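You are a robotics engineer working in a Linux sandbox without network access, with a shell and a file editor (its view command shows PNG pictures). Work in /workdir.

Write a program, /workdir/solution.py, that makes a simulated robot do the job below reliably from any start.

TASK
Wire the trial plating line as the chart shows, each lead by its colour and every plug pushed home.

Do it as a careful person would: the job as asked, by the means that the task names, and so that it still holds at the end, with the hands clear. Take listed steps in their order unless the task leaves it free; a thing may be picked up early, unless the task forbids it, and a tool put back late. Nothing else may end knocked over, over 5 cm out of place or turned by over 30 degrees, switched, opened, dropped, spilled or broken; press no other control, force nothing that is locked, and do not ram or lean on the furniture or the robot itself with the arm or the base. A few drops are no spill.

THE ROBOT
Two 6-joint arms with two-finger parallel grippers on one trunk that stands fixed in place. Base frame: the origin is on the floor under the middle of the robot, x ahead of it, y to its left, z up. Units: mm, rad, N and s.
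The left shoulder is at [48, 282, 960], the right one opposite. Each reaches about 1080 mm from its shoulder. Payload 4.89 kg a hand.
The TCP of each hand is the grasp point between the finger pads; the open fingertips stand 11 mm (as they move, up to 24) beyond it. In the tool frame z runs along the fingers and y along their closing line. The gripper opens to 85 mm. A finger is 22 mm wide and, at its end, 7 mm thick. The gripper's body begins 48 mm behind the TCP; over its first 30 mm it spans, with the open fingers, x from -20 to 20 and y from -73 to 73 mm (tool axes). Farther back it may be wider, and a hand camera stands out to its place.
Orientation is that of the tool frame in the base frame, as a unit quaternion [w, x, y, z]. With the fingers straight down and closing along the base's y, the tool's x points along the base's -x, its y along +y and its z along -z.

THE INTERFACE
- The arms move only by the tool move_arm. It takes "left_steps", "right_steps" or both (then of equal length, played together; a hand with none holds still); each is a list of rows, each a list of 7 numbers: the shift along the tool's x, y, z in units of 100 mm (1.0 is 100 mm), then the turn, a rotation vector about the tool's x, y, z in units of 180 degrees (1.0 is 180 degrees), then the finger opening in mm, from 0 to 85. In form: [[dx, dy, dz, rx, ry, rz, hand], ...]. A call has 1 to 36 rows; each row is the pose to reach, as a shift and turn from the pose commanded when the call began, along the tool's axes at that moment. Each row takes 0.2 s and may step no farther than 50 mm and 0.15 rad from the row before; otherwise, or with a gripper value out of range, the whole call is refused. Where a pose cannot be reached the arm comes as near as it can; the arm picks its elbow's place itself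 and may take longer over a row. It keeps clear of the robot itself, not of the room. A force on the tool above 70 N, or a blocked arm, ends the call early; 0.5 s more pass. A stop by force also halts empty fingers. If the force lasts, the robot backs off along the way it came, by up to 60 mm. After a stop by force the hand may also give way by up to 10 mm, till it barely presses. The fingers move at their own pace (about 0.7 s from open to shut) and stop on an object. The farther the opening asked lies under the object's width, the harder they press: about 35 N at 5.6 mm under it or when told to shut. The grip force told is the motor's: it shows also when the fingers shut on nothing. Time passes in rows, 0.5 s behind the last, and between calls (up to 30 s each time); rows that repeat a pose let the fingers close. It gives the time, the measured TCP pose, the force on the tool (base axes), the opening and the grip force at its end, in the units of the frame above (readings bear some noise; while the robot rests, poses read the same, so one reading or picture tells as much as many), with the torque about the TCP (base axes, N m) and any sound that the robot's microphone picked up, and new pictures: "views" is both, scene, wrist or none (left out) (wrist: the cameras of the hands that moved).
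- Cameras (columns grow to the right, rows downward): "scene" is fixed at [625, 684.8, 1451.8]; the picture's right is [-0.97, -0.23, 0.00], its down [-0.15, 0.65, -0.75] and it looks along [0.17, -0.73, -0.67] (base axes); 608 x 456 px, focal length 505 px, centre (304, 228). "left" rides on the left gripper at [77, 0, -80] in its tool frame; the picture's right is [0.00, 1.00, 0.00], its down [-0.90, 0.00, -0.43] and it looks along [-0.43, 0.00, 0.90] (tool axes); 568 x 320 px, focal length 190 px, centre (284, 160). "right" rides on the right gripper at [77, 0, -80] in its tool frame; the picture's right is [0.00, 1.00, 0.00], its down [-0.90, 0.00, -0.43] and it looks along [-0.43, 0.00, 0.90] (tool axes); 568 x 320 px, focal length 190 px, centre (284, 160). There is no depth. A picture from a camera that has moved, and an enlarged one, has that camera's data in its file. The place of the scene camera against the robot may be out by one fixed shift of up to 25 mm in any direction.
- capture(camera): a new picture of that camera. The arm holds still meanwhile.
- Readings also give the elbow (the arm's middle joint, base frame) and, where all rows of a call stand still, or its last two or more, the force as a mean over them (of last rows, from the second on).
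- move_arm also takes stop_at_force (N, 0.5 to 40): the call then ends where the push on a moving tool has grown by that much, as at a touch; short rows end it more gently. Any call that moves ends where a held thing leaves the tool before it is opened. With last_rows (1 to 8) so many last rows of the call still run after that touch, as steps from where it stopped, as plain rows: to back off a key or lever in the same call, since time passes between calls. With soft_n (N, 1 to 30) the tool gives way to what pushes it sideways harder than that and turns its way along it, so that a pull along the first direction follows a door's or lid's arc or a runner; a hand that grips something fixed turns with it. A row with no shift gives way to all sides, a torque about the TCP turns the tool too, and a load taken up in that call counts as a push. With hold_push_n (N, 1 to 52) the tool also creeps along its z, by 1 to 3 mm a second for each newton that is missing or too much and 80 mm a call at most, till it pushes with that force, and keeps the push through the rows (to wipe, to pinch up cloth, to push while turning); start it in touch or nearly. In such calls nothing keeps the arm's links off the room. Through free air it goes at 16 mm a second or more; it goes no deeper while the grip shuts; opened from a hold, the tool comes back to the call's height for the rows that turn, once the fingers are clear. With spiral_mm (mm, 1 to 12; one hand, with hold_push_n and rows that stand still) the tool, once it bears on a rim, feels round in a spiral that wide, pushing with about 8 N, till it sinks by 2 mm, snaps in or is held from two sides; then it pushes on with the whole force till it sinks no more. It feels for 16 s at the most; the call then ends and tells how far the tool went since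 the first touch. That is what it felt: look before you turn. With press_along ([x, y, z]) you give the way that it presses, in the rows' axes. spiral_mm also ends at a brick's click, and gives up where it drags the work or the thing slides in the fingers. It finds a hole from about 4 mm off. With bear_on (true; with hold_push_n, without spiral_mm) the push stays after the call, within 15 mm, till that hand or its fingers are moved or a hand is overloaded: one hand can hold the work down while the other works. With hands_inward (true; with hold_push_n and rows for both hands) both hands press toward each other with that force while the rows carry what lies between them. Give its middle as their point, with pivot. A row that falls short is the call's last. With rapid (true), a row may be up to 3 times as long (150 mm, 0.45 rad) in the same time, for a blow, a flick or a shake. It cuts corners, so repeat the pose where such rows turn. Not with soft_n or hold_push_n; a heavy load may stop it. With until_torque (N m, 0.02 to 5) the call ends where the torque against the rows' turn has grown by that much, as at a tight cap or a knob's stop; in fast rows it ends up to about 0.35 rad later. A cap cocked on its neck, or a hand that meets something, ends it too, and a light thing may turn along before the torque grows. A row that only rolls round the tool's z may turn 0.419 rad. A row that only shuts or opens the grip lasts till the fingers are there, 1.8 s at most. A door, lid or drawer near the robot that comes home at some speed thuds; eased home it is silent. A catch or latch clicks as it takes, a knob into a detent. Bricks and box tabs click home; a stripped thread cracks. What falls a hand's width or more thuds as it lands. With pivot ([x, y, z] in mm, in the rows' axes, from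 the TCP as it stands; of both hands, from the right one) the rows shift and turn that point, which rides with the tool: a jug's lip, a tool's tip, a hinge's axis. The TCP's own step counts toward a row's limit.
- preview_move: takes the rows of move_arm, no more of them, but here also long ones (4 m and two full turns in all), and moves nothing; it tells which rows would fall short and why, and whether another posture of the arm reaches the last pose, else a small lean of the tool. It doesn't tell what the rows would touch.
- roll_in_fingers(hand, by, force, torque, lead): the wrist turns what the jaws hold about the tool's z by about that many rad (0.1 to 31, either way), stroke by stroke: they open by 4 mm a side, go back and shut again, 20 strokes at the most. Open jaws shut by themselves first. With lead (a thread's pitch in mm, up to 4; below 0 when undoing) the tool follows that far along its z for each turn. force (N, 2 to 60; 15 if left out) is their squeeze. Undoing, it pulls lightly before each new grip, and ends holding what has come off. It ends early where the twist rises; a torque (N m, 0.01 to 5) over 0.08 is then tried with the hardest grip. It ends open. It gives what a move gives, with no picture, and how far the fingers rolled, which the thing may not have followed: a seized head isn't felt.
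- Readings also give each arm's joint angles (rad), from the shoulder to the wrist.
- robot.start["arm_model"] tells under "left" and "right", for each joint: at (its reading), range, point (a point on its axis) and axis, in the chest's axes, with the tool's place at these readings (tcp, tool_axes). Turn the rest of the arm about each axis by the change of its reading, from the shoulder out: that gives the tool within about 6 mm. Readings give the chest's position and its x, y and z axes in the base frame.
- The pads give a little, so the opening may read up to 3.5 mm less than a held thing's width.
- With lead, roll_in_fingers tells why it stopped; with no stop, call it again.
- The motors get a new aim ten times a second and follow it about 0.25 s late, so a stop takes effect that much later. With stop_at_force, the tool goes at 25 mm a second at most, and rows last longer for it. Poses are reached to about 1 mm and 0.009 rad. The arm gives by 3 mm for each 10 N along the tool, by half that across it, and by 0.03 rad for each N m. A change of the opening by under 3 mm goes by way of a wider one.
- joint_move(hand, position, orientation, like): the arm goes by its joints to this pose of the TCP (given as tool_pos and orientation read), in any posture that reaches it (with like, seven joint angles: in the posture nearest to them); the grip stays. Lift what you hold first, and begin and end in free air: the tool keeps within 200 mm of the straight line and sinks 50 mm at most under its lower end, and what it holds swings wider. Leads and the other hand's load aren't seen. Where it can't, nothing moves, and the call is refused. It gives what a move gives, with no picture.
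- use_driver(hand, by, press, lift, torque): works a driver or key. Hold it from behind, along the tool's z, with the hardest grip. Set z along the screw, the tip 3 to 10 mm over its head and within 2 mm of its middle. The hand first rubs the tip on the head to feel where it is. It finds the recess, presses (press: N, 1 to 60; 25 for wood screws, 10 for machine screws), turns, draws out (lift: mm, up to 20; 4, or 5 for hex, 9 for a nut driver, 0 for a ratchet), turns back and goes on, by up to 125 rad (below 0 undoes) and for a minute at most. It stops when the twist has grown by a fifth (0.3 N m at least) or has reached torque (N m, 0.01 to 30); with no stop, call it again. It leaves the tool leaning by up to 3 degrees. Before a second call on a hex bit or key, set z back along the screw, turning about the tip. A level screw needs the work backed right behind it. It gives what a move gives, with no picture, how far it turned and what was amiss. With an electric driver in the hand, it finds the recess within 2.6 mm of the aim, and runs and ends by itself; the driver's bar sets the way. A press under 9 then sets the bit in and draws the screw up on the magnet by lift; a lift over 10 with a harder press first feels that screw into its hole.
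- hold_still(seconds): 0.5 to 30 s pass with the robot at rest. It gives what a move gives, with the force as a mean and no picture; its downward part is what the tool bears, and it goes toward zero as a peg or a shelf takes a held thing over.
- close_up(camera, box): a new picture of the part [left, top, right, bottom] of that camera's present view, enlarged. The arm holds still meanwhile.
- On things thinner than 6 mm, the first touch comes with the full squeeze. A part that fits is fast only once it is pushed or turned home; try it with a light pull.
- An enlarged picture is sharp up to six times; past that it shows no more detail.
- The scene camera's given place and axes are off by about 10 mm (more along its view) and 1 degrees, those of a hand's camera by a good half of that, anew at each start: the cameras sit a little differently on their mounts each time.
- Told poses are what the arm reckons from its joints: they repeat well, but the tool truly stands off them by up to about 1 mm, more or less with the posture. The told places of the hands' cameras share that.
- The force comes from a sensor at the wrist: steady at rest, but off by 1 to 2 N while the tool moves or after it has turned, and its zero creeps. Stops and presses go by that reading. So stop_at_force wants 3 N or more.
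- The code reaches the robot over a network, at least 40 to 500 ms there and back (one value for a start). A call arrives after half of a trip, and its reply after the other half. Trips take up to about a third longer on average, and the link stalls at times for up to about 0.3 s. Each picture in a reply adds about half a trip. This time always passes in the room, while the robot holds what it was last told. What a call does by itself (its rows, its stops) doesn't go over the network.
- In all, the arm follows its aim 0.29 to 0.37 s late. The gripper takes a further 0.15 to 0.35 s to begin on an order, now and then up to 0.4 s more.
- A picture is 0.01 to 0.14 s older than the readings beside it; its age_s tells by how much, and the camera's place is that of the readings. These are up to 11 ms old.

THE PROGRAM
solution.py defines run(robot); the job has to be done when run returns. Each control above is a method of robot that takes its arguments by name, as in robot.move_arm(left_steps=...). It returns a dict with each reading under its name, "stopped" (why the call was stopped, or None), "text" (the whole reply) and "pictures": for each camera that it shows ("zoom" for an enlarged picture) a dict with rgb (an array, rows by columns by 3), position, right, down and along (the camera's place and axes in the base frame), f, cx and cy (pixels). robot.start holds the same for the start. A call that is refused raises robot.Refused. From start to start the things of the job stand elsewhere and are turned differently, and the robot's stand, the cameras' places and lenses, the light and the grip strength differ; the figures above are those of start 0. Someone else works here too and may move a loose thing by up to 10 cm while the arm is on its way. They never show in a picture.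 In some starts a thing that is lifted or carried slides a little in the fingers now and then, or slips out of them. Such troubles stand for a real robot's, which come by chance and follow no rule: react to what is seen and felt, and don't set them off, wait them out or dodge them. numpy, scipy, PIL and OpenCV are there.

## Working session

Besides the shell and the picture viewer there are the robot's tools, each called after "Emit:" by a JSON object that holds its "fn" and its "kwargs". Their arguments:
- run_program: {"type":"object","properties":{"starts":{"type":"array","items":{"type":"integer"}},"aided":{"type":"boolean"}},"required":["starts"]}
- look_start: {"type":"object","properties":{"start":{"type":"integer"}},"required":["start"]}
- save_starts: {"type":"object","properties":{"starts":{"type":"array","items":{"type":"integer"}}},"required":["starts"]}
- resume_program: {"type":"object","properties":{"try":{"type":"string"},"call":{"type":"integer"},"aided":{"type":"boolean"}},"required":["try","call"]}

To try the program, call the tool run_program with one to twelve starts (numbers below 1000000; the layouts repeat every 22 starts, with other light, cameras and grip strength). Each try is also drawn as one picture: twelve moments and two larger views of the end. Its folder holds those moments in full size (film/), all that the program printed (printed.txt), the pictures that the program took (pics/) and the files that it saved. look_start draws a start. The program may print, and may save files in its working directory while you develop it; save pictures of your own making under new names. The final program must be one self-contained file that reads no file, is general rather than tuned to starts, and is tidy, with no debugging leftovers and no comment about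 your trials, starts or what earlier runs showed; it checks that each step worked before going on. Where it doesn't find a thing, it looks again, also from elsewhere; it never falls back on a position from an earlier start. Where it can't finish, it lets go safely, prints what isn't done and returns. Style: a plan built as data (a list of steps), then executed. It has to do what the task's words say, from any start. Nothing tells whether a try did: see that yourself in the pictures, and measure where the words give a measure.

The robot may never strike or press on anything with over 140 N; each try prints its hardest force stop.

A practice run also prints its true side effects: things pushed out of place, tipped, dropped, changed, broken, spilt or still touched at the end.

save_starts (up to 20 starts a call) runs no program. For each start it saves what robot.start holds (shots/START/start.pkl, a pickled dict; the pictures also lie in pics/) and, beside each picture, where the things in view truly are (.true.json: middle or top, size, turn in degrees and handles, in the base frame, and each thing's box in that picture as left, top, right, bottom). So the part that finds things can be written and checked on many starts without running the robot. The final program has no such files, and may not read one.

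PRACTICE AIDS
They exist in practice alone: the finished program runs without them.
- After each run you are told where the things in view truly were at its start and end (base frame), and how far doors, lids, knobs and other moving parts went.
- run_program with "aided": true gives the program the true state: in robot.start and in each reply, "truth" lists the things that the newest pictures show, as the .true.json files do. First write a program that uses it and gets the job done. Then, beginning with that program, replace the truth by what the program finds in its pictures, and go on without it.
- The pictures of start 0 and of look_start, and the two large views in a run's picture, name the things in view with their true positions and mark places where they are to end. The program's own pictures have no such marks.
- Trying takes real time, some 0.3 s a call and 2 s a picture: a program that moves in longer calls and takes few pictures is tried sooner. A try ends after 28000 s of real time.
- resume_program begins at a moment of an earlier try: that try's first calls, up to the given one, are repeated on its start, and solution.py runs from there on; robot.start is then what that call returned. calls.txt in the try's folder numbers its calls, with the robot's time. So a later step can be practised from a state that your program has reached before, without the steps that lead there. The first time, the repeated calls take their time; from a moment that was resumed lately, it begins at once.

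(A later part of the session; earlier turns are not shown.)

```bash
cd /workdir && cat src/40_leads.py
```

```text
# ----------------------------------------------------------------------------- leads and plugs

@dataclass(eq=False)
class Plug:
    """The middle of a plug's body, and the way that its pin points."""
    colour: str
    centre: np.ndarray
    axis: np.ndarray

    @property
    def yaw(self):
        return yaw_of(self.axis)

    @property
    def pitch(self):
        return np.degrees(np.arcsin(self.axis[2]))

    @property
    def axes(self):
        return turn(Z, self.yaw) @ turn(Y, -self.pitch)

    def along(self, distance):
        return self.centre + distance * self.axis

    def moved(self, shift):
        return replace(self, centre=self.centre + shift)

    def carried(self, place, axes):
        return Plug(self.colour, place + axes @ self.centre, axes @ self.axis)

    def relative_to(self, place, axes):
        return self.carried(-axes.T @ place, axes.T)


def disc(radius):
    return cv2.getStructuringElement(cv2.MORPH_ELLIPSE, (2 * int(radius) + 1,) * 2)


def grown(mask, radius):
    return cv2.dilate(mask.astype(np.uint8), disc(radius)) > 0


def distance_from(mask):
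    return cv2.distanceTransform((~mask).astype(np.uint8), cv2.DIST_L2, 5)


def tints(rgb, wood):
    """A picture's brightness, redness and blueness, as logarithms against the bench top's."""
    image = cv2.GaussianBlur(rgb.astype(np.float32), (0, 0), 0.8) + 8.0
    red, level, blue = np.moveaxis(np.log(image / np.float32(wood + 8.0)), -1, 0)
    return level, red - level, blue - level


def colour_masks(level, red, blue):
    """Where each lead's colour shows."""
    masks = {"red": red > 0.48,
             "green": (red < -0.42) & (blue < 0.15),
             "blue": (blue > 0.6) & (red < -0.25)}
    masks["yellow"] = (blue + 0.8 * red < -0.36) & (blue < -0.2) & ~grown(masks["green"], 2)
    masks["black"] = ((level < -0.5) & (blue - red - 0.25 * level > 0.28)
                      & ~grown(masks["green"] | masks["blue"], 2))
    return masks


class Map:
    """The leads on a part of the bench as seen from above, one pixel to the mm."""
    HEIGHT = 6.0

    def __init__(self, views, wood, low, high):
        self.low = np.round(low[:2])
        shape = tuple((np.round(high[:2]) - self.low).astype(int))
        self.plane = grid([*self.low, self.HEIGHT], X, Y, *shape)
        self.masks = {name: np.zeros(shape, bool) for name in (*COLOURS, "wood", "front", "end")}
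        least = np.full(shape, np.inf)
        for view in views:
            pixels = view.pixels(self.plane)
            aside = abs(self.plane[..., 1] - view.place[1])
            use = view.shows(pixels) & (aside < least) & (self.plane[..., 0] < -3.0)
            least[use] = aside[use]
            level, red, blue = tints(view.rgb, wood[view.hand])
            masks = colour_masks(level, red, blue)
            window = np.ones((int(26.0 * view.f / view.place[2]) | 1,) * 2)
            masks["black"] &= level < cv2.morphologyEx(level, cv2.MORPH_CLOSE, window) - 0.4
            masks["wood"] = (abs(red) < 0.13) & (abs(blue) < 0.2)
            masks["end"], _, masks["front"] = np.moveaxis(edge_image(view.rgb, 1.0) > 0.05, -1, 0)
            for name, mask in masks.items():
                self.masks[name][use] = sample(mask.astype(np.float32), pixels)[use] > 0.5
        self.wood, self.front_edges, self.end_edges = map(self.masks.pop, ("wood", "front", "end"))
        for colour, mask in self.masks.items():
            depth = distance_from(~mask)
            self.masks[colour] = grown(depth > 1.0, 1) & ~grown(depth > 15.0, 22)

    def keep_to_bench(self):
        """Drops what lies beyond the bench's ends. Gives its right front and left back corners."""
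        edges = grown(self.end_edges & ~grown(self.others(None), 6), 3)
        wood, edges = (layer[-280:, 1:-1].mean(0) for layer in (self.wood, edges | ~self.wood))
        beyond = np.flatnonzero(np.r_[True, (wood < 0.08) | (edges > 0.9), True])
        middle = np.searchsorted(beyond, len(wood) // 2)
        right, left = beyond[middle - 1] + 8, beyond[middle] - 8
        for mask in self.masks.values():
            mask[:, :right] = mask[:, left:] = False
        front = self.front_edges[:-150, right:left].mean(1).argmax()
        return self.plane[front, right], self.plane[-1, left]

    def at(self, layer, points):
        """A layer's values at these points, and 0 outside the map."""
        index = np.round(points[..., :2] - self.low).astype(int)
        inside = ((index >= 0) & (index < layer.shape)).all(-1)
        return layer[tuple(np.moveaxis(index * inside[..., None], -1, 0))] * inside

    def others(self, colour):
        return np.any([mask for name, mask in self.masks.items() if name != colour], axis=0)

    def room(self, colour, own=()):
        """For each place, how far it is from any lead, leaving out this lead's given points."""
        taken = self.masks[colour].astype(np.uint8)
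        for point in own:
            cv2.circle(taken, np.round(point[1::-1] - self.low[::-1]).astype(int), 11, 0, -1)
        return distance_from(self.others(colour) | (taken > 0))

    def finger_room(self, room, centre, yaw):
        """The least room under and between the fingertips, when they stand ajar about this place."""
        spots = grid([-12.0, -13.0, 0.0], 3.0 * X, 3.25 * Y, 9, 9)
        return self.at(room, centre + spots @ turn(Z, yaw).T).min()

    def plugs(self, colour):
        """The plugs of this colour, the clearest first."""
        own, others = self.masks[colour], grown(self.others(colour), 1)
        spots = self.plane[grown(distance_from(~own) > 3.0, 5) & (distance_from(~(own | others)) > 4.2)
                           & (cv2.blur(np.float32(self.wood), (61, 61)) > 0.2)]
        spots = spots[::1 + len(spots) // 1500].astype(float)
        body = [(a, b) for a in range(-13, 14, 2) for b in (-4.3, 0, 4.3)]
        tail = [(-18, -3), (-18, 3), (-21, -2), (-21, 2), (-24, 0), (-28, 0), (-33, 0), (-38, 0)]
        sides = [(a, b) for a in range(-26, 14, 4) for b in (-9.5, 9.5)] + [(-28, -5.5), (-28, 5.5)]
        ahead = [(a, b) for a in (18.5, 21) for b in (-5, -3.3, 3.3, 5)] + [(35, 0), (39, 0)]
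        shown = np.maximum(own, 0.7 * others).astype(np.float32)
        parts = (shown, body, 0.7), (shown, tail, 0.3), (own, sides, -0.5), (own, ahead, -0.3)
        yaws = np.arange(-180.0, 180.0, 5.0)
        scores = np.array([sum(weight * self.at(layer, spots[:, None, :2]
                                                + part @ turn(Z, yaw)[:2, :2].T).mean(1)
                               for layer, part, weight in parts) for yaw in yaws])
        found = []
        while scores.size and scores.max() > 0.78:
            which, spot = np.unravel_index(scores.argmax(), scores.shape)
            found.append(Plug(colour, spots[spot], heading(yaws[which])))
            offset = abs((spots - spots[spot]) @ turn(Z, yaws[which]))
            scores[:, (offset[:, 0] < 26.0) & (offset[:, 1] < 9.0)] = 0.0
        return found

    def ends(self, colour):
        """Where a lead is last seen before it ends or leaves the view, as if plugs began there."""
        own = self.masks[colour]
        weight = disc(30).astype(np.float32)
        total, *moments = (cv2.filter2D(own.astype(np.float32), -1, np.float32(weight * factor),
                                        borderType=cv2.BORDER_CONSTANT)
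                           for factor in (1.0, *np.mgrid[-30:31, -30:31]))
        outward = -np.dstack([*moments, 0.0 * total]) / np.maximum(total, 90.0)[..., None]
        spots = [tuple(np.round(at).astype(int)) for at in peaks(norm(outward) * own, 20, 11.0)]
        return [Plug(colour, self.plane[at] - CONE_END * unit(outward[at]), unit(outward[at]))
                for at in spots]

    def cable_from(self, plug):
        """Points 10 mm apart along a plug and on along its cable, as far as that can be followed."""
        own = self.masks[plug.colour]
        shown = cv2.GaussianBlur(np.float32(own + 0.3 * self.others(plug.colour)), (0, 0), 1.5)
        points, yaw = [plug.along(at) for at in (10.0, 0.0, -10.0, -20.0)], plug.yaw + 180.0
        bends = np.arange(-45.0, 46.0, 5.0)
        while len(points) < 26:
            probes = points[-1] + heading(yaw + bends)[:, None] * np.arange(6.0, 17.0, 2.0)[:, None]
            support = self.at(shown, probes).mean(1) - 0.002 * abs(bends)
            if support.max() < 0.12:
                break
            yaw += bends[support.argmax()]
            points.append(points[-1] + 10.0 * heading(yaw))
        return np.array(points)

    def lies_on(self, upper, lower):
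        """At how many crossings the one lead runs on unbroken while it cuts the other in two."""
        meeting = grown(grown(self.masks[upper], 4) & self.masks[lower], 6)
        count, crossing = cv2.connectedComponents(meeting.astype(np.uint8))

        def pieces(colour, number):
            part = (self.masks[colour] & (crossing == number)).astype(np.uint8)
            return (cv2.connectedComponentsWithStats(part)[2][1:, cv2.CC_STAT_AREA] >= 8).sum()

        return sum(pieces(lower, number) > pieces(upper, number) for number in range(1, count))


def plug_outline(view, plug):
    """Points on a plug's outline, in the plug's own axes, and the picture's outward way at each."""
    angles = np.radians(np.arange(0.0, 360.0, 22.5))[:, None]
    ring = np.cos(angles) * Y + np.sin(angles) * Z
    points, normals, hulls = [], [], []
    for ends in PLUG_PARTS:
        corners = np.concatenate([at * X + radius * ring for at, radius in ends])
        pixels = view.pixels(plug.centre + corners @ plug.axes.T)
        order = cv2.convexHull(pixels.astype(np.float32), returnPoints=False)[:, 0]
        outward = unit((pixels[np.roll(order, -1)] - pixels[order]) @ [[0, -1], [1, 0]])
        hulls.append((outward, (pixels[order] * outward).sum(1)))
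        for a, b, normal in zip(corners[order], corners[np.roll(order, -1)], outward):
            count = int(np.ceil(norm(b - a) / 1.5))
            points += [a + (k + 0.5) / count * (b - a) for k in range(count)]
            normals += [normal] * count
    points, normals = np.array(points), np.array(normals)
    pixels = view.pixels(plug.centre + points @ plug.axes.T)
    free = np.all([(pixels @ outward.T - limit).max(1) > -0.3 for outward, limit in hulls], axis=0)
    free &= points[:, 0] > CONE_END - 4.0
    return points[free], normals[free]


def edge_image(rgb, blur):
    """How sharply the picture changes across each direction, as a tensor (xx, 2 xy, yy)."""
    image = np.log(cv2.GaussianBlur(rgb.astype(np.float32), (0, 0), 1.0) + 15.0)
    dx, dy = (cv2.Sobel(image, -1, *order, scale=0.125) for order in ((1, 0), (0, 1)))
    tensor = np.dstack([(dx * dx).sum(-1), 2.0 * (dx * dy).sum(-1), (dy * dy).sum(-1)])
    return cv2.GaussianBlur(tensor / (tensor[..., :1] + tensor[..., 2:] + 0.1 ** 2), (0, 0), blur)


def fit_plug(guess, views, wood, spread):
    """Fits a plug's outline to the pictures. Gives the plug and the share of outline that fits.

    spread is how far it may well be from the guess: along, aside, up (mm), in pitch and in yaw.
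    The search draws poses by chance, round by round nearer to the best ones.
    """
    layers = []
    for view in views:
        scale = view.f / norm(guess.centre - view.place)
        mask = colour_masks(*tints(view.rgb, wood[view.hand]))[guess.colour].astype(np.float32)
        layers.append((view, scale, cv2.GaussianBlur(mask, (0, 0), 0.7 * scale),
                       edge_image(view.rgb, 0.25 * scale)))

    def poses(changes):
        turns = Rotation.from_rotvec(np.radians(changes[:, 3:] @ [Y, Z])).as_matrix()
        return guess.centre + changes[:, :3] @ guess.axes.T, guess.axes @ turns

    def agreement(plug, changes):
        centres, axes = poses(changes)
        shares = []
        for view, scale, mask, edges in layers:
            points, normals = plug_outline(view, plug)
            pixels = view.pixels(centres[:, None] + points @ axes.transpose(0, 2, 1))
            inside, outside = (sample(mask, pixels + d * scale * normals) for d in (-1.3, 1.3))
            sharp = (sample(edges, pixels) * normals[:, [0, 0, 1]] * normals[:, [0, 1, 1]]).sum(-1)
            coloured = (inside - outside) * (points[:, 0] < BODY_HALF + 0.1)
            shares.append(((0.7 * sharp + 0.5 * coloured) * view.shows(pixels)).mean(1))
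        return np.mean(shares, axis=0)

    chance = np.random.default_rng(0)
    plug, best = guess, np.zeros((1, 5))
    changes = chance.normal(size=(2500, 5)) * spread
    for _ in range(12):
        changes = np.r_[best, changes]
        scores = agreement(plug, changes) - 0.004 * ((changes / spread) ** 2).sum(1)
        best = changes[np.argsort(-scores)[:30]]
        (centre,), (axes,) = poses(best[:1])
        plug = Plug(guess.colour, centre, axes[:, 0])
        a, b, c = best[chance.integers(len(best), size=(3, 300))]
        changes = a + 0.6 * (b - c) + 0.02 * chance.normal(size=a.shape) * spread
    return plug, agreement(plug, best[:1])[0]
```

```bash
cd /workdir && cat src/50_hand.py
```

```text
# ------------------------------------------------------------------------------ poses of a hand

def grasp_pose(plug):
    """The tool pose that has the plug's body between the fingertips."""
    return plug.centre - turn(Z, plug.yaw) @ PLUG_IN_HAND, tool_axes(plug.yaw, TILT)


def pinch_pose(spot):
    """The tool pose that has the fingertips flat on the bench about a cable."""
    return np.r_[spot.centre[:2], FINGERTIP], tool_axes(spot.yaw, 0.0)


def backed_off(pose, distance):
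    return pose[0] - distance * pose[1][:, 2], pose[1]


def shifted(pose, shift):
    return pose[0] + shift, pose[1]


def overlooking(plug):
    """The tool pose whose camera looks at the plug along the way that the fingers will come."""
    axes = tool_axes(plug.yaw, TILT)
    return camera_at(plug.centre - 280.0 * axes[:, 2], axes)


def grip_frame(pose):
    """The frame of a hand in which a well-gripped plug points along x."""
    return pose[0], pose[1] @ tool_axes(0.0, TILT).T


def holding(held, plug):
    """The tool pose that brings the held plug to where the given one is."""
    frame = plug.axes @ held.axes.T
    return plug.centre - frame @ held.centre, frame @ tool_axes(0.0, TILT)


def aloft(plug, spot, height, shoulder):
    """The plug with its cable end this high over a spot.

    The higher it is, the more it points up and away from the shoulder, which the arm reaches best.
    """
    share = np.clip((height - CARRY_HEIGHT) / 330.0, 0.0, 1.0)
    yaw = plug.yaw + share * (yaw_of(spot - shoulder) - plug.yaw)
    axis = turn(Z, yaw) @ turn(Y, -60.0 * share) @ X
    return Plug(plug.colour, np.r_[spot[:2], height] - CONE_END * axis, axis)


def lifting_way(plug, spot, shoulder):
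    """The way of a plug that peels its lead off the bench, ending over the lead's other end."""
    return [aloft(plug, plug.centre + share * (spot - plug.centre) - back * X, height, shoulder)
            for share, back, height in ((0.1, 45.0, 150.0), (0.5, 20.0, 300.0), (1.0, 0.0, 420.0),
                                        (1.0, 0.0, HANGING_HEIGHT))]


def laying_way(plug, curve, shoulder):
    """The way of a plug that lays its hanging lead along a curve, from the far pin's tip on."""
    laid = 10.0 * np.arange(len(curve) - 9)
    heights = CABLE_LENGTH + PIN_TIP - CONE_END - laid + np.minimum(0.4 * laid, 28.0)
    return [aloft(plug, spot, height, shoulder) for spot, height in zip(curve[::-1], heights)][::2]


def lead_curves(plug):
    """Bows in which a lead could lie behind this plug, as points 10 mm apart."""
    lengths = np.arange(0.0, CABLE_LENGTH + 30.0, 10.0)
    for bend, (start, span) in itertools.product(
            [*range(-180, -39, 10), *range(40, 181, 10)],
            ((0, 140), (0, 260), (0, 400), (50, 140), (50, 280), (100, 140), (100, 280), (150, 160))):
        steps = 10.0 * heading(plug.yaw + 180.0 + bend * np.clip((lengths - start) / span, 0, 1))
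        yield np.r_[plug.along(CONE_END)[:2], BODY_RADIUS] + np.cumsum(steps, axis=0)


def clears_instruments(pose):
    corners = np.concatenate([box_around(np.array(centre), size) for centre, size in HAND_BOXES])
    corners = pose[0] + corners @ pose[1].T
    return corners[corners[:, 2] < INSTRUMENT_HEIGHT, 0].max(initial=-np.inf) < -2.0


def dragged(chain, shifts):
    """Where a chain of points 10 mm apart ends up when its last point is drawn by each shift."""
    chains = np.repeat(chain[None], len(shifts), axis=0)
    for _ in range(16):
        chains[:, -1] += shifts / 16
        for k in range(len(chain) - 2, -1, -1):
            link = chains[:, k] - chains[:, k + 1]
            chains[:, k] = chains[:, k + 1] + unit(link) * np.minimum(norm(link), 10.0)[:, None]
    return chains
```

```bash
cd /workdir && cat src/60_job.py
```

```text
# ------------------------------------------------------------------------------------- the job

@dataclass(eq=False)
class Connection:
    """One plug of a lead belongs in this socket. proud is how far it stands out, once it is in."""
    number: int
    colour: str
    socket: np.ndarray
    proud: float = None
    attempts: int = 0

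    @property
    def home(self):
        return Plug(self.colour, self.socket - BODY_HALF * X, X)

    @property
    def waiting(self):
        return Plug(self.colour, np.array([-135.0, self.socket[1], CARRY_HEIGHT]), X)

    @property
    def done(self):
        return self.proud is not None and self.proud < 2.8

    def __str__(self):
        return f"{self.colour} plug in socket {self.number} from the left"


class Job:
    """What is known of the bench, and the things that the hands can do on it."""

    def __init__(self, robot):
        self.rig = Rig(robot)
        self.views = []          # for the calibration, as the robot told them
        self.features = None     # the places of what they show
        self.sockets = None
        self.connections = []
        self.wood = {}           # the bench top's colour in each hand's camera
        self.map = self.corners = None
        self.loose = {}          # for each colour, the plugs that lie on the bench
        self.held = None         # the plug in the fingers, in the hand's grip frame

    # .................................................................................. looking

    def calibrate_cameras(self):
        found = {hand: calibrate([view for view in self.views if view.hand == hand])
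                 for hand in SIDE}
        self.features = np.concatenate([points for _, points in found.values()])
        return {hand: mount for hand, (mount, _) in found.items()}

    def look_around(self, again):
        """Looks ahead and down from several standpoints, which calibrates the hand cameras."""
        ahead = self.rig.robot.start["chest position"] + np.array([900.0, 0.0, -175.0])
        for aside, distance, yaw, tilt, spin in LOOKS:
            self.rig.go({hand: [looking_at(ahead + side * (aside + 40.0 * again) * Y,
                                           distance + 25.0 * again, side * yaw, tilt, side * spin)]
                         for hand, side in SIDE.items()}, slack=np.inf)
            self.views += [self.rig.picture(hand, box) for hand in SIDE for box in (None, MIDDLE)]
        self.calibrate_cameras()

    def locate_sockets(self, again):
        """Looks along the instruments' fronts from near by, and sets the bench frame on them."""
        rig, first = self.rig, len(self.views)
        middle, left = upright_plane(self.features)
        for along in np.array([150.0, 0.0, -150.0]) * (1.0 + 0.3 * again) + 25.0 * again:
            rig.go({hand: [looking_at(middle + (along + 225.0 * side) * left - 15.0 * Z, 240.0,
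                                      yaw_of(left) - 90.0, 38.0 - 5.0 * again)]
                    for hand, side in SIDE.items()}, slack=np.inf)
            self.views += [rig.picture(hand, MIDDLE) for hand in SIDE]
        mount = self.calibrate_cameras()
        sockets = find_sockets([view.corrected(mount[view.hand]) for view in self.views[first:]],
                               self.features)
        rig.mount, rig.axes = mount, turn(Z, yaw_of(sockets[0] - sockets[-1]) - 90.0)
        rig.origin = sockets.mean(0) - SOCKET_HEIGHT * Z
        self.sockets = (sockets - rig.origin) @ rig.axes

    def study_chart(self, again):
        hand = ("right", "left")[again % 2]
        self.rig.go({hand: [camera_at([-265.0 - 20.0 * again, 30.0 * again * SIDE[hand], 410.0],
                                      tool_axes(0.0, 66.0))],
                     OTHER[hand]: [self.resting(OTHER[hand])]}, slack=np.inf)
        colours = read_chart(self.rig.picture(hand, (120, 10, 448, 195)))
        self.connections = [Connection(number, colour, socket) for number, (colour, socket)
                            in enumerate(zip(colours, self.sockets), 1)]
        print("The chart, from left to right:", ", ".join(colours))

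    def survey(self, again):
        """Maps the leads from above, and measures every plug that is in its socket."""
        rig, views = self.rig, []
        rig.opening.update(left=WIDE, right=WIDE)
        for along in np.array([140.0, -140.0]) + (0.0, 45.0, -45.0)[again % 3]:
            rig.go({hand: [camera_at([-230.0, along + 280.0 * side, 430.0], tool_axes(0.0, -5.0))]
                    for hand, side in SIDE.items()}, slack=np.inf)
            views += [rig.picture_of(hand, box_around([x, along + 280.0 * side, 0.0], [115, 150, 0]))
                      for hand, side in SIDE.items() for x in (-95.0, -285.0)]
        for hand in SIDE:
            self.wood[hand] = np.median(
                [sample(view.rgb, view.pixels(grid([-200, view.place[1] - 100, 0], 5 * X, 5 * Y, 30, 40)))
                 for view in views[::2] if view.hand == hand], axis=(0, 1, 2))
        self.map = Map(views, self.wood, np.array([-390.0, -640.0]), np.array([0.0, 640.0]))
        self.corners = self.map.keep_to_bench()
        for connection in self.connections:
            if connection.proud is not None:
                self.measure(connection, min(views[::2], key=lambda view: norm(view.place - connection.socket)))
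        for colour in COLOURS:
            seen = [self.apparent(view, c.home.centre) for c in self.inserted(colour) for view in views[::2]
                    if abs(view.place[1] - c.socket[1]) < 170.0]
            self.loose[colour] = [plug for plug in self.map.plugs(colour)
                                  if all(norm(plug.centre - at) > 14.0 for at in seen)][:2 - len(self.inserted(colour))]
        dev_map(self, views)#DEV

    @staticmethod
    def apparent(view, point):
        return view.place + (point - view.place) * (view.place[2] - Map.HEIGHT) / (view.place[2] - point[2])

    def measure(self, connection, view):
        """Sees whether the connection's plug is in its socket, and how far it stands out."""
        guess = connection.home.moved(-2.0 * X)
        plug, share = fit_plug(guess, [view], self.wood, np.array([5.0, 1.2, 0.2, 1.0, 3.0]))
        connection.proud = -BODY_HALF - plug.centre[0] if share > 0.3 else None
        dev_fit(self, f'measure{connection.number}', [view], plug, share, connection.proud is None or connection.proud > 1.5 or view.place[2] < 400)#DEV

    def inserted(self, colour):
        return [c for c in self.connections if c.colour == colour and c.proud is not None]

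    # ................................................................................... moving

    def resting(self, hand):
        return camera_at([-400.0, 440.0 * SIDE[hand], 430.0], tool_axes(0.0, 0.0))

    def park(self):
        self.rig.opening.update(left=WIDE, right=WIDE)
        self.rig.go({hand: [self.resting(hand)] for hand in SIDE}, slack=np.inf)

    def come_over(self, hand, pose):
        """Brings one hand over its work while the other keeps out of the way."""
        self.rig.opening[hand] = AJAR
        self.rig.go({hand: [pose], OTHER[hand]: [self.resting(OTHER[hand])]}, slack=40.0)

    def touch_bench(self, hand, pose, lift):
        """Lowers the fingertips till they touch, at about this pose, and lifts them a little."""
        self.rig.go({hand: [backed_off(pose, 10.0)]}, step=20.0)
        if not self.rig.move({hand: [backed_off(pose, -6.0)]}, step=3.0, stop_at_force=4.0):
            raise Trouble("the bench top isn't felt")
        place = self.rig.pose(hand)[0]
        dev_log(self, 'touch', place - pose[0])#DEV
        if place[2] > pose[0][2] + 2.8:
            raise Trouble("something lies under the fingers")
        self.rig.go({hand: [shifted(pose, (place[2] - pose[0][2] + lift) * Z)]})

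    def check_grip(self, hand):
        if not 2.0 * BODY_RADIUS - 3.5 < self.rig.gap(hand) < 2.0 * BODY_RADIUS + 1.2:
            raise Trouble("the fingers don't hold a plug alone")

    def draw(self, hand, way):
        """Moves with a lead in the fingers, gently. If the lead catches, the hand goes back."""
        start = self.rig.pose(hand)
        stopped = self.rig.move({hand: way}, step=25.0, stop_at_force=CAUGHT)
        if stopped:
            if norm(self.rig.force(hand)) > CAUGHT / 2 or self.rig.gap(hand) > BODY_RADIUS:
                self.rig.move({hand: [start]}, step=25.0, stop_at_force=3.0 * CAUGHT)
            raise Trouble(f"the lead caught or slipped ({stopped})")

    def let_go(self, hand):
        """Opens the fingers a little and draws the hand up and away, minding that nothing hangs on."""
        rig = self.rig
        rig.grip(hand, AJAR)
        self.held = None
        start = rig.pose(hand)
        clear = backed_off(start, max(130.0 - start[0][2], 20.0))
        for opening in (45.0, WIDE, WIDE):
            if not rig.move({hand: [clear]}, step=25.0, stop_at_force=CAUGHT):
                return
            rig.move({hand: [backed_off(start, 5.0)]}, step=10.0)
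            rig.grip(hand, opening)
        raise Stuck(f"a cable hangs on the {hand} hand")

    # .............................................................................. loose plugs

    def pick_up(self, hand, plug):
        """Looks at a loose plug from two places, grips it and lifts it."""
        rig = self.rig
        self.come_over(hand, overlooking(plug))
        views = [rig.picture_of(hand, box_around(plug.centre, [55.0, 55.0, 0.0]))]
        near = Map(views, self.wood, plug.centre - 70.0, plug.centre + 70.0)
        found = [p for p in near.plugs(plug.colour)
                 if norm(p.centre - plug.centre) < 25.0 and p.axis @ plug.axis > 0.8]
        dev_near(self, near, found, views[0])#DEV
        if not found:
            raise Trouble(f"the {plug.colour} plug isn't where it was seen")
        plug = min(found, key=lambda p: norm(p.centre - plug.centre))
        if not clears_instruments(grasp_pose(plug)):
            raise Trouble(f"the {plug.colour} plug lies too near the instruments")
        rig.go({hand: [backed_off(grasp_pose(plug), 150.0), backed_off(grasp_pose(plug), 60.0)]})
        views.append(rig.picture_of(hand, box_around(plug.centre, [36.0, 36.0, 6.0])))
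        plug, share = fit_plug(plug, views, self.wood, np.array([2.5, 2.0, 3.5, 6.0, 5.0]))
        dev_fit(self, 'pick', views, plug, share)#DEV
        if share < 0.4:
            raise Trouble(f"the {plug.colour} plug isn't seen well")
        lying = Plug(plug.colour, np.r_[plug.centre[:2], BODY_RADIUS], heading(plug.yaw))
        room = near.room(plug.colour, [plug.along(at) for at in range(-40, 31, 5)])
        if near.finger_room(room, lying.centre, lying.yaw) < 3.0:
            raise Trouble(f"the fingers have no room beside the {plug.colour} plug")
        self.touch_bench(hand, shifted(grasp_pose(lying), -0.6 * Z), 1.2)
        rig.grip(hand, SHUT)
        self.check_grip(hand)
        self.held = Plug(plug.colour, PLUG_IN_HAND, turn(Y, -plug.pitch) @ X)
        pose = shifted(rig.pose(hand), 2.0 * Z)
        if near.at(room, plug.along(23.0)) < 9.0:
            pose = shifted(pose, -20.0 * lying.axis)
        self.draw(hand, [pose, backed_off(pose, CARRY_HEIGHT)])

    def carry(self, hand, goal):
        """Takes the held plug to the goal, as high as its lead allows, the other plug being in."""
        here, way = self.held.carried(*grip_frame(self.rig.pose(hand))), []
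        for share in (0.25, 0.75):
            spot = here.centre + share * (goal.centre - here.centre)
            spot[0] = min(spot[0], -100.0)
            apart = max((norm((spot - c.socket)[:2]) for c in self.inserted(here.colour)), default=0.0)
            spot[2] = CARRY_HEIGHT + np.clip(0.7 * (CABLE_LENGTH - 50.0 - apart), 0.0, 80.0)
            way.append(Plug(here.colour, spot, heading(here.yaw + share * (goal.yaw - here.yaw))))
        self.draw(hand, [holding(self.held, plug) for plug in (*way, goal)])
        self.check_grip(hand)

    def lift_lead(self, hand, way):
        """Raises the held plug till its whole lead hangs clear of the others."""
        self.draw(hand, [holding(self.held, plug) for plug in way])
        self.check_grip(hand)
        dev_truth(self, hand, 4)#DEV

    def lay_lead(self, hand, way):
        """Takes the hanging lead over without making it swing, and lays it out on the bench."""
        rig = self.rig
        way = [holding(self.held, plug) for plug in way]
        start, over = rig.pose(hand), shifted(way[0], 55.0 * Z)
        shares = np.linspace(0.0, 1.0, 22)[1:]
        rig.go({hand: [between(start, over, share)
                       for share in shares - np.sin(2 * np.pi * shares) / (2 * np.pi)]}, slack=30.0)
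        dev_truth(self, hand, 3)#DEV
        rig.go({hand: way}, step=16.0)
        self.check_grip(hand)

    def look_at_held(self, hand):
        """Measures how the plug sits in the fingers."""
        frame = grip_frame(self.rig.pose(hand))
        guess = self.held.carried(*frame)
        view = self.rig.picture_of(hand, box_around(guess.centre, [42.0, 10.0, 10.0]))
        plug, share = fit_plug(guess, [view], self.wood, np.array([3.5, 1.0, 0.6, 12.0, 1.5]))
        held = plug.relative_to(*frame)
        dev_fit(self, 'held', [view], plug, share); dev_log(self, ' held', held.centre - PLUG_IN_HAND, held.pitch, held.yaw, self.rig.gap(hand))#DEV
        if share < 0.25:
            raise Trouble("the plug isn't seen in the fingers")
        self.held = Plug(held.colour, held.centre * [1, 0, 1], unit(held.axis * [1, 0, 1]))

    def set_down(self, hand):
        """Lowers the held plug till it or the fingers touch the bench, and lets it go."""
        rig = self.rig
        pose = rig.pose(hand)
        low = shifted(pose, (45.0 - pose[0][2]) * Z)
        rig.move({hand: [low]}, step=20.0)
        rig.move({hand: [shifted(low, -17.5 * Z)]}, step=4.0, stop_at_force=4.0)
        self.let_go(hand)

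    def draw_cable(self, hand, spot, shift):
        """Pinches a cable and draws it over the bench, so that its plug comes to lie free."""
        rig = self.rig
        self.come_over(hand, camera_at(spot.centre + 300.0 * Z, tool_axes(spot.yaw, 0.0)))
        view = rig.picture_of(hand, box_around(spot.centre, [55.0, 55.0, 0.0]))
        near = Map([view], self.wood, spot.centre - 70.0, spot.centre + 70.0)
        room = near.room(spot.colour, [spot.along(at) for at in range(-30, 31, 5)])
        if (near.at(distance_from(near.masks[spot.colour]), spot.centre) > 4.0
                or near.finger_room(room, spot.centre, spot.yaw) < 2.0):
            dev_near(self, near, [], view)#DEV
            raise Trouble(f"the {spot.colour} cable doesn't lie free where it was seen")
        pose = pinch_pose(spot)
        rig.go({hand: [backed_off(pose, 190.0), backed_off(pose, 60.0)]})
        self.touch_bench(hand, pose, 0.8)
        rig.grip(hand, SHUT)
        dev_log(self, ' pinch', rig.gap(hand))#DEV
        if not 1.0 < rig.gap(hand) < 2.0 * CABLE_RADIUS + 1.0:
            raise Trouble("the fingers don't hold one cable")
        self.draw(hand, [shifted(pose, 18.0 * Z), shifted(pose, shift + 18.0 * Z)])
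        self.let_go(hand)

    # .................................................................................. sockets

    def push(self, hand, force, spiral):
        """Feels for the hole and pushes the plug in. Gives whether it was heard to snap home."""
        self.rig.play({hand: [[0, 0, 0, 0, 0, 0, SHUT]] * 2}, hold_push_n=force, spiral_mm=spiral,
                      press_along=(self.rig.pose(hand)[1].T @ X).tolist())
        dev_log(self, ' push', str(self.rig.state['stopped']).split('): ')[-1][:25], self.rig.state.get('heard'), self.rig.state.get(f'the {hand} tool went since the first touch'))#DEV
        return self.rig.heard("snap")

    def press_on(self, hand):
        """Presses a plug that is well in its hole over the last bit. Gives whether it snapped."""
        self.rig.move({hand: [shifted(self.rig.pose(hand), 13.0 * X)]}, step=1.3, stop_at_force=30.0)
        dev_log(self, ' press_on', bool(self.rig.state['stopped']), self.rig.state.get('heard'), self.rig.force(hand))#DEV
        snapped = self.rig.heard("snap")
        self.rig.move({hand: [shifted(self.rig.pose(hand), 0.15 * self.rig.force(hand))]})
        return snapped

    def plug_in(self, hand, connection):
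        """Brings the held plug to its socket, feels for the hole and pushes the plug in."""
        rig = self.rig
        for spiral in (5.0, 8.0):
            self.look_at_held(hand)
            if not -22.0 < self.held.pitch < 9.0:
                raise Trouble("the plug sits askew in the fingers")
            touching = holding(self.held, connection.home.moved((BODY_HALF - PIN_TIP) * X))
            before, above = shifted(touching, -7.0 * X), shifted(touching, [-20.0, 0.0, 20.0])
            self.draw(hand, [above, before])
            rig.move({hand: [shifted(touching, 10.0 * X)]}, step=3.0, stop_at_force=4.0)
            dev_log(self, ' touch x', rig.pose(hand)[0] - touching[0])#DEV
            self.check_grip(hand)
            snapped = self.push(hand, 22.0, spiral)
            dev_log(self, ' depth', rig.pose(hand)[0] - touching[0])#DEV
            if snapped or rig.pose(hand)[0][0] - touching[0][0] > 7.0:
                if not snapped:
                    self.press_on(hand)
                connection.proud = np.inf
                self.let_go(hand)
                return
            self.draw(hand, [before, above, holding(self.held, connection.waiting)])
        raise Trouble("the pin doesn't find the hole")

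    def push_home(self, hand, connection):
        """Grips a plug that stands out of its socket and pushes it in."""
        pose = grasp_pose(connection.home.moved(-(connection.proud + 1.0) * X))
        self.come_over(hand, backed_off(pose, 150.0))
        self.rig.go({hand: [backed_off(pose, 40.0)]})
        if self.rig.move({hand: [pose]}, step=10.0, stop_at_force=CAUGHT):
            raise Trouble("something is in the fingers' way")
        self.rig.grip(hand, SHUT)
        self.check_grip(hand)
        self.press_on(hand)
        self.let_go(hand)

    def inspect(self, hand, connection):
        """Checks from near by that the plug is home."""
        self.rig.opening[hand] = WIDE
        self.rig.go({hand: [camera_at(connection.socket + [-95.0, 0.0, 265.0], tool_axes(0.0, 5.0))]}, slack=np.inf)
        self.measure(connection, self.rig.picture_of(hand, box_around(connection.home.along(-10.0), [45.0, 30.0, 0.0])))
        if not connection.done:
            raise Trouble("the plug isn't home")
```

```bash
cd /workdir && cat src/70_plan.py; cat src/90_dev.py
```

```text
# ------------------------------------------------------------------------------------ planning

@dataclass
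class Step:
    action: callable
    arguments: tuple = ()


@dataclass
class Attempt:
    colour: str
    first: Step
    worked: bool

    def failed_like(self, step):
        """Whether this attempt failed, having begun like that step: on the same thing in the same place."""
        mine, theirs = self.first.arguments[1], step.arguments[1]
        return not self.worked and self.first.action == step.action and (
            norm(mine.centre - theirs.centre) < 20.0 if isinstance(mine, Plug) else mine is theirs)


def hands_for(job, *poses):
    """The hands that can take all these poses, the nearer one first."""
    if not all(map(clears_instruments, poses)):
        return []
    return [hand for hand in sorted(SIDE, key=lambda hand: -SIDE[hand] * poses[0][0][1])
            if all(job.rig.reaches(hand, pose) for pose in poses)]


def free_for_fingers(job, centre, yaw):
    """Whether this place is on the bench top and away from the plugs that are in."""
    plugs = [c.home.along(at) for c in job.connections if c.proud is not None
             for at in (CONE_END - 10.0, -BODY_HALF, BODY_HALF)]
    offsets = (np.reshape(plugs, (-1, 3)) - centre) @ turn(Z, yaw) + 12.0 * X
    return on_bench(job, centre, 12.0) and not (abs(offsets[:, :2]) < [36.0, 46.0]).all(1).any()


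def hands_to_pick(job, plug):
    if abs(plug.yaw) > 150.0 or not free_for_fingers(job, plug.centre, plug.yaw):
        return []
    return hands_for(job, grasp_pose(plug), backed_off(grasp_pose(plug), 150.0))


def hands_to_insert(job, connection):
    pose = grasp_pose(connection.home)
    return hands_for(job, pose, shifted(pose, [0.0, 0.0, 25.0]))


def within_lead(job, colour, point, length):
    return all(norm(point - c.home.along(CONE_END)) < length for c in job.inserted(colour))


def on_bench(job, points, margin):
    (front, right, _), (back, left, _) = job.corners
    flat = np.reshape(points, (-1, 3))[:, :2]
    return ((flat > np.add([front, right], margin)) & (flat < np.add([back, left], -margin))).all()


def can_follow(job, hand, way):
    held = Plug(way[0].colour, PLUG_IN_HAND, X)
    return hand in hands_for(job, *(holding(held, plug) for plug in way))


def room_about(job, room, plug):
    return job.map.at(room, np.array([plug.along(at) for at in (-20.0, 0.0, 25.0)])).min()


def handover_places(job, plug, giver, connection):
    """Clear places, the best first, where the giver can leave the plug for the other hand."""
    room = job.map.room(plug.colour, job.map.cable_from(plug)[:12])
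    places = [Plug(plug.colour, np.array([x, y, BODY_RADIUS]), heading(yaw))
              for x in np.arange(job.corners[0][0] + 70.0, -90.0, 15.0)
              for y in np.arange(-300.0, 401.0, 15.0) for yaw in (-30.0, 0.0, 30.0)]

    def cost(place):
        return (-10.0 * min(room_about(job, room, place), 38.0) + 0.2 * abs(place.centre[0] + 150.0)
                + 0.1 * abs(place.yaw) + 0.1 * norm(place.centre - connection.socket))

    for place in sorted(places, key=cost):
        if (within_lead(job, plug.colour, place.centre, CABLE_LENGTH - 60.0)
                and giver in hands_to_pick(job, place)
                and OTHER[giver] in hands_to_pick(job, place.moved(50.0 * SIDE[giver] * Y))):
            yield place


def plan_laying(job, hand, end, partner):
    """How to lay a hanging lead behind this end, so that its other plug lies free for the partner.

    Gives a cost and the held plug's way, or None.
    """
    room, takers = distance_from(job.map.others(end.colour)), hands_to_insert(job, partner)
    choices = []
    for curve in lead_curves(end):
        landed = Plug(end.colour, curve[-4], unit(curve[-1] - curve[-6]))
        if on_bench(job, curve, 15.0) and on_bench(job, curve[-6:], 50.0) and curve[-6:, 0].max() < -90.0:
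            wrong_side = (landed.centre - end.centre)[1] * (partner.socket - end.centre)[1] < 0.0
            choices.append((2.0 * max(45.0 - room_about(job, room, landed), 0.0) + 20.0 * wrong_side
                            + 0.04 * norm(landed.centre - partner.waiting.centre) + 0.1 * abs(landed.centre[0] + 190.0)
                            + 0.1 * abs(abs(landed.yaw) - 80.0), curve, landed))
    for cost, curve, landed in sorted(choices, key=lambda choice: choice[0]):
        strays = [landed, *(Plug(end.colour, landed.centre + 20.0 * X, heading(landed.yaw + off))
                            for off in (-20.0, 20.0))]
        if any(all(taker in hands_to_pick(job, plug) for plug in strays) for taker in takers):
            way = laying_way(end, curve, job.rig.shoulder(hand))
            if can_follow(job, hand, [way[0].moved(55.0 * Z), *way[::2]]):
                way[0].landed = landed#DEV
                return cost, way
    return None


def plan_lift(job, hand, plug):
    """How to lift a whole lead by this plug. Gives a cost and the plug's way, or None."""
    others = [p for p in job.loose[plug.colour] if p is not plug] or hidden_ends(job, plug.colour)
    far_end = (others or [plug])[0].along(BODY_HALF)
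    spot = np.r_[np.clip(far_end[0], job.corners[0][0] + 60.0, -50.0), far_end[1:]]
    shoulder = job.rig.shoulder(hand)
    for short in range(0, 200, 20):
        way = lifting_way(plug, spot + short * unit((shoulder - spot) * [0.5, 1, 0]), shoulder)
        if can_follow(job, hand, way):
            return 0.2 * short, way
    return None


def ways_to_connect(job, connection, plug):
    """The ways to take this plug to its socket or on toward it, each as (cost, steps)."""
    room = job.map.room(plug.colour, [plug.along(at) for at in range(-40, 31, 5)])
    if job.map.finger_room(room, plug.centre, plug.yaw) < 4.5:
        return
    crowding = 0.5 * max(30.0 - room_about(job, room, plug), 0.0)
    partner = next(c for c in job.connections if c.colour == plug.colour and c is not connection)
    for hand in hands_to_pick(job, plug):
        if hand in hands_to_insert(job, connection):
            goals = [(0.0, connection.home, connection.waiting)]
            finish = [Step(job.plug_in, (hand, connection)), Step(job.inspect, (hand, connection))]
        else:
            goals = [(45.0, place, place.moved((CARRY_HEIGHT - BODY_RADIUS) * Z)) for place
                     in itertools.islice(handover_places(job, plug, hand, connection), 0, 15, 5)]
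            finish = [Step(job.set_down, (hand,))]
        for detour, end, goal in goals:
            if partner.proud is not None:
                yield crowding + detour, [Step(job.pick_up, (hand, plug)),
                                          Step(job.carry, (hand, goal)), *finish]
            elif (lift := plan_lift(job, hand, plug)) and (laying := plan_laying(job, hand, end, partner)):
                yield crowding + detour + lift[0] + laying[0], [
                    Step(job.pick_up, (hand, plug)), Step(job.lift_lead, (hand, lift[1])),
                    Step(job.lay_lead, (hand, [*laying[1], goal])), *finish]


def ways_to_free(job, plug, chance):
    """A way, if there is one, to draw a plug by its cable to where it can be gripped."""
    cable = job.map.cable_from(plug)
    room, own = job.map.room(plug.colour, cable), grown(job.map.masks[plug.colour], 2)
    shifts = np.concatenate([length * heading(np.arange(0.0, 360.0, 20.0)) for length in (50, 80, 120, 160)])
    choices = []
    for index in range(6, len(cable) - 1):
        yaw = (yaw_of(cable[index - 1] - cable[index + 1]) + 90.0) % 180.0 - 90.0
        spot = Plug(plug.colour, cable[index], heading(yaw))
        clear = job.map.finger_room(room, spot.centre, yaw)
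        if (clear < 5.0 or not job.map.at(own, spot.centre) or not hands_for(job, pinch_pose(spot))
                or not free_for_fingers(job, spot.centre, yaw)):
            continue
        for shift, chain in zip(shifts, dragged(cable[:index + 1], shifts)):
            moved = Plug(plug.colour, chain[1], unit(chain[0] - chain[3]))
            if (norm(moved.centre - plug.centre) > 25.0 and on_bench(job, chain[-1], 40.0)
                    and within_lead(job, plug.colour, chain[-1], CABLE_LENGTH - 10.0 * index - 10.0)):
                worth = (3.0 * min(room_about(job, room, moved), 40.0) + min(clear, 12.0)
                         - 2.0 * index - 0.1 * norm(shift) - 0.2 * abs(moved.yaw)
                         - 0.5 * max(moved.centre[0] + 90.0, 0.0) + chance.normal(0.0, 4.0))
                choices.append((worth, spot, shift, moved))
    choices.sort(key=lambda choice: -choice[0])
    for cost, strict in ((90.0, True), (150.0, False)):
        for _, spot, shift, moved in choices:
            pinch = pinch_pose(spot)
            hands = hands_for(job, pinch, shifted(pinch, shift), backed_off(pinch, 190.0))
            if hands and (hands_to_pick(job, moved) or not strict):
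                yield cost, [Step(job.draw_cable, (hands[0], spot, shift))]
                return


def hidden_ends(job, colour):
    """The ends of a lead at which no plug was made out, the likeliest first."""
    known = [plug.centre for plug in job.loose[colour]] + [c.socket for c in job.inserted(colour)]

    def apart(end):
        return min((norm(end.centre - centre) for centre in known), default=np.inf)

    return sorted((end for end in job.map.ends(colour) if apart(end) > 60.0), key=apart, reverse=True)


def lead_cost(job, colour):
    """Low for a lead that is begun, lies on top, and once wired would cover few loose plugs."""
    sides = [c.socket[1] for c in job.connections if c.colour == colour]
    strangers = [other for other in COLOURS if other != colour and len(job.inserted(other)) < 2]
    covered = sum(min(sides) - 20.0 < plug.centre[1] < max(sides) + 20.0
                  for other in strangers for plug in job.loose[other])
    under = sum(job.map.lies_on(other, colour) > 0 for other in strangers)
    return 70.0 * under + 15.0 * covered - 300.0 * len(job.inserted(colour))


def ways_to_go_on(job, colour, chance):
    """All that could be done next about this lead, each as (cost, steps)."""
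    for connection in job.inserted(colour):
        if not connection.done:
            for hand in hands_to_insert(job, connection):
                yield -500.0, [Step(job.push_home, (hand, connection)), Step(job.inspect, (hand, connection))]
    empty = [c for c in job.connections if c.colour == colour and c.proud is None]
    for connection, plug in itertools.product(empty, job.loose[colour]):
        yield from ways_to_connect(job, connection, plug)
    plugs = job.loose[colour]
    for plug in plugs if len(plugs) == len(empty) else (plugs + hidden_ends(job, colour))[:len(empty) + 1]:
        yield from ways_to_free(job, plug, chance)


def plan_next(job, history, chance):
    """The lead to work on next and the steps for it. What has failed before counts as dearer."""
    best, costs = (np.inf, None, []), {}
    for colour in COLOURS:
        tries = sum(past.colour == colour for past in history)
        if tries < ATTEMPTS and not all(c.done for c in job.connections if c.colour == colour):
            unseated = any(not c.done for c in job.inserted(colour))
            costs[colour] = lead_cost(job, colour) + 80.0 * max(tries - 6, 0) - 500.0 * unseated
    for colour in sorted(costs, key=costs.get):
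        if costs[colour] >= best[0]:
            break
        for cost, steps in ways_to_go_on(job, colour, chance):
            cost += costs[colour] + 50.0 * sum(past.failed_like(steps[0]) for past in history)
            best = min(best, (cost, colour, steps), key=lambda choice: choice[0])
    dev_log(job, 'options', costs, best[:2])#DEV
    return best[1:]


# ----------------------------------------------------------------------------------- executing

def make_safe(job):
    """Sets down whatever is held and lifts the hands clear of the bench."""
    for hand in SIDE:
        try:
            if job.held and job.rig.opening[hand] == SHUT:
                place, axes = job.rig.pose(hand)
                job.rig.move({hand: [(np.r_[min(place[0], -110.0), place[1:]], axes)]}, step=20.0)
                job.set_down(hand)
            elif job.sockets is not None and job.rig.pose(hand)[0][2] < 140.0:
                job.let_go(hand)
        except (Trouble, job.rig.robot.Refused) as trouble:
            print(f"The {hand} hand is hindered: {trouble}")


def execute(job, steps):
    """Runs the steps till one fails. Gives whether all of them worked."""
    try:
        for step in steps:
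            dev_log(job, step.action.__name__, *step.arguments)#DEV
            step.action(*step.arguments)
    except (Trouble, job.rig.robot.Refused) as trouble:
        print(f"{step.action.__name__}: {trouble}")
        dev_log(job, 'TROUBLE', trouble)#DEV
        make_safe(job)
        return False
    return True


def look(job, action):
    """Runs a step that looks for something, again from elsewhere if need be."""
    return any(execute(job, [Step(action, (again,))]) for again in range(4))


def wire(job):
    """Surveys the bench, plans the next steps and runs them, till all plugs are seen to be home."""
    history, chance, idle = [], np.random.default_rng(0), 0
    while idle < 4:
        again = idle + bool(history and not history[-1].worked)
        idle += 1
        if not execute(job, [Step(job.survey, (again,))]):
            continue
        if all(connection.done for connection in job.connections):
            return
        colour, steps = plan_next(job, history, chance)
        if steps:
            history.append(Attempt(colour, steps[0], execute(job, steps)))
            idle = 0


def run(robot):
    job = Job(robot)
    try:
        if all(look(job, action) for action in (job.look_around, job.locate_sockets, job.study_chart)):
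            wire(job)
            execute(job, [Step(job.park)])
    except Stuck as reason:
        print(f"Stopped: {reason}")
    missing = [str(connection) for connection in job.connections if not connection.done]
    if not job.connections:
        print("Not done: nothing is wired, as the sockets or the chart were not found.")
    else:
        print("Not done: " + "; ".join(missing) if missing else "All ten plugs are home.")


import pickle, time
np.set_printoptions(suppress=True,precision=1,linewidth=200)
_D={'n':0}
def bgr(a): return np.ascontiguousarray(np.clip(a,0,255).astype(np.uint8)[...,::-1])
PAL={'red':(0,0,255),'yellow':(0,220,255),'green':(0,170,0),'blue':(255,80,0),'black':(0,0,0)}
def drawmap(m,plugs=None):
    im=np.full((*m.masks['red'].shape,3),215,np.uint8)
    for c in COLOURS: im[m.masks[c]]=PAL[c]
    for p in plugs if plugs is not None else [p for c in COLOURS for p in m.plugs(c)]:
        a,b=[tuple(int(x) for x in (q[:2]-m.low)[::-1]) for q in (p.centre,p.along(31))]
        cv2.line(im,a,b,(255,0,255),2); cv2.circle(im,a,2,(255,255,255),-1)
    return np.ascontiguousarray(im[::-1,::-1])
def drawfit(v,p,im=None,col=(255,0,255)):
    im=bgr(v.rgb) if im is None else im
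    pts,n=plug_outline(v,p)
    for q in v.pixels(p.centre+pts@p.axes.T): cv2.circle(im,tuple(int(x) for x in (q*16).round()),12,col,-1,cv2.LINE_AA,4)
    return im
def _s(a):
    if isinstance(a,Plug): return f'<{a.colour} {a.centre} yaw {a.yaw:.1f} pitch {a.pitch:.1f}>'
    if isinstance(a,(float,np.floating)): return f'{a:.2f}'
    if isinstance(a,tuple) and len(a)==2 and getattr(a[1],'shape',0)==(3,3): return f'pose{a[0]}'
    if isinstance(a,list) and a and isinstance(a[0],Plug): return _s(getattr(a[0],'landed',a[-1]))
    if isinstance(a,Connection): return f'{a.colour}{a.number}'
    return str(a)
def dev_log(job,*a):
    with open('log.txt','a') as F: F.write(f"[{job.rig.state['clock']:.0f}] "+' '.join(map(_s,a))+'\n')
def _save(tag,im,data=None):
    _D['n']+=1; name=f"d{_D['n']:03d}_{tag}"
    cv2.imwrite(name+'.jpg',im,[1,88])
    if data is not None:
        with open('log.pkl','ab') as F: pickle.dump((name,data,None),F)
    return name
def _v(v): return {**vars(v),'rgb':cv2.imencode('.png',v.rgb)[1]}
def dev_map(job,views):
    im=drawmap(job.map,[p for c in COLOURS for p in job.loose[c]])
    (x0,y0,_),(x1,y1,_)=job.corners
    cv2.rectangle(im,(int(640-y1),0),(int(640-y0),int(-x0)),(120,120,120),1)
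    dev_log(job,'MAP',_save('map',im,dict(views=[_v(v) for v in views],wood=dict(job.wood),conn=[dict(vars(c)) for c in job.connections],origin=job.rig.origin,axes=job.rig.axes)),np.ravel(job.corners)[[0,1,4]],' '.join('-' if c.proud is None else '%.1f'%c.proud for c in job.connections))
def dev_truth(job,hand,n):
    if 'truth' in job.rig.robot.start:
        for k in range(n):
            T=job.rig.robot.capture(camera='scene')['truth']
            dev_log(job,' truth',job.held.carried(*grip_frame(job.rig.pose(hand))).along(CONE_END),[(np.array(t['centre'])-job.rig.origin,t.get('tilt')) for t in T if t['name']==job.held.colour+' plug'])
def dev_near(job,near,found,view):
    if not found: dev_log(job,' near',_save('near',np.hstack([cv2.resize(drawmap(near),(320,320)),bgr(view.rgb)[::-1,::-1]]),dict(views=[_v(view)],wood=dict(job.wood))))
def dev_fit(job,tag,views,plug,share,save=True):
    if save: dev_log(job,' fit',_save(tag,np.hstack([drawfit(v,plug)[::-1,::-1] for v in views]),dict(views=[_v(v) for v in views],wood=dict(job.wood),plug=vars(plug))),plug,share)
```

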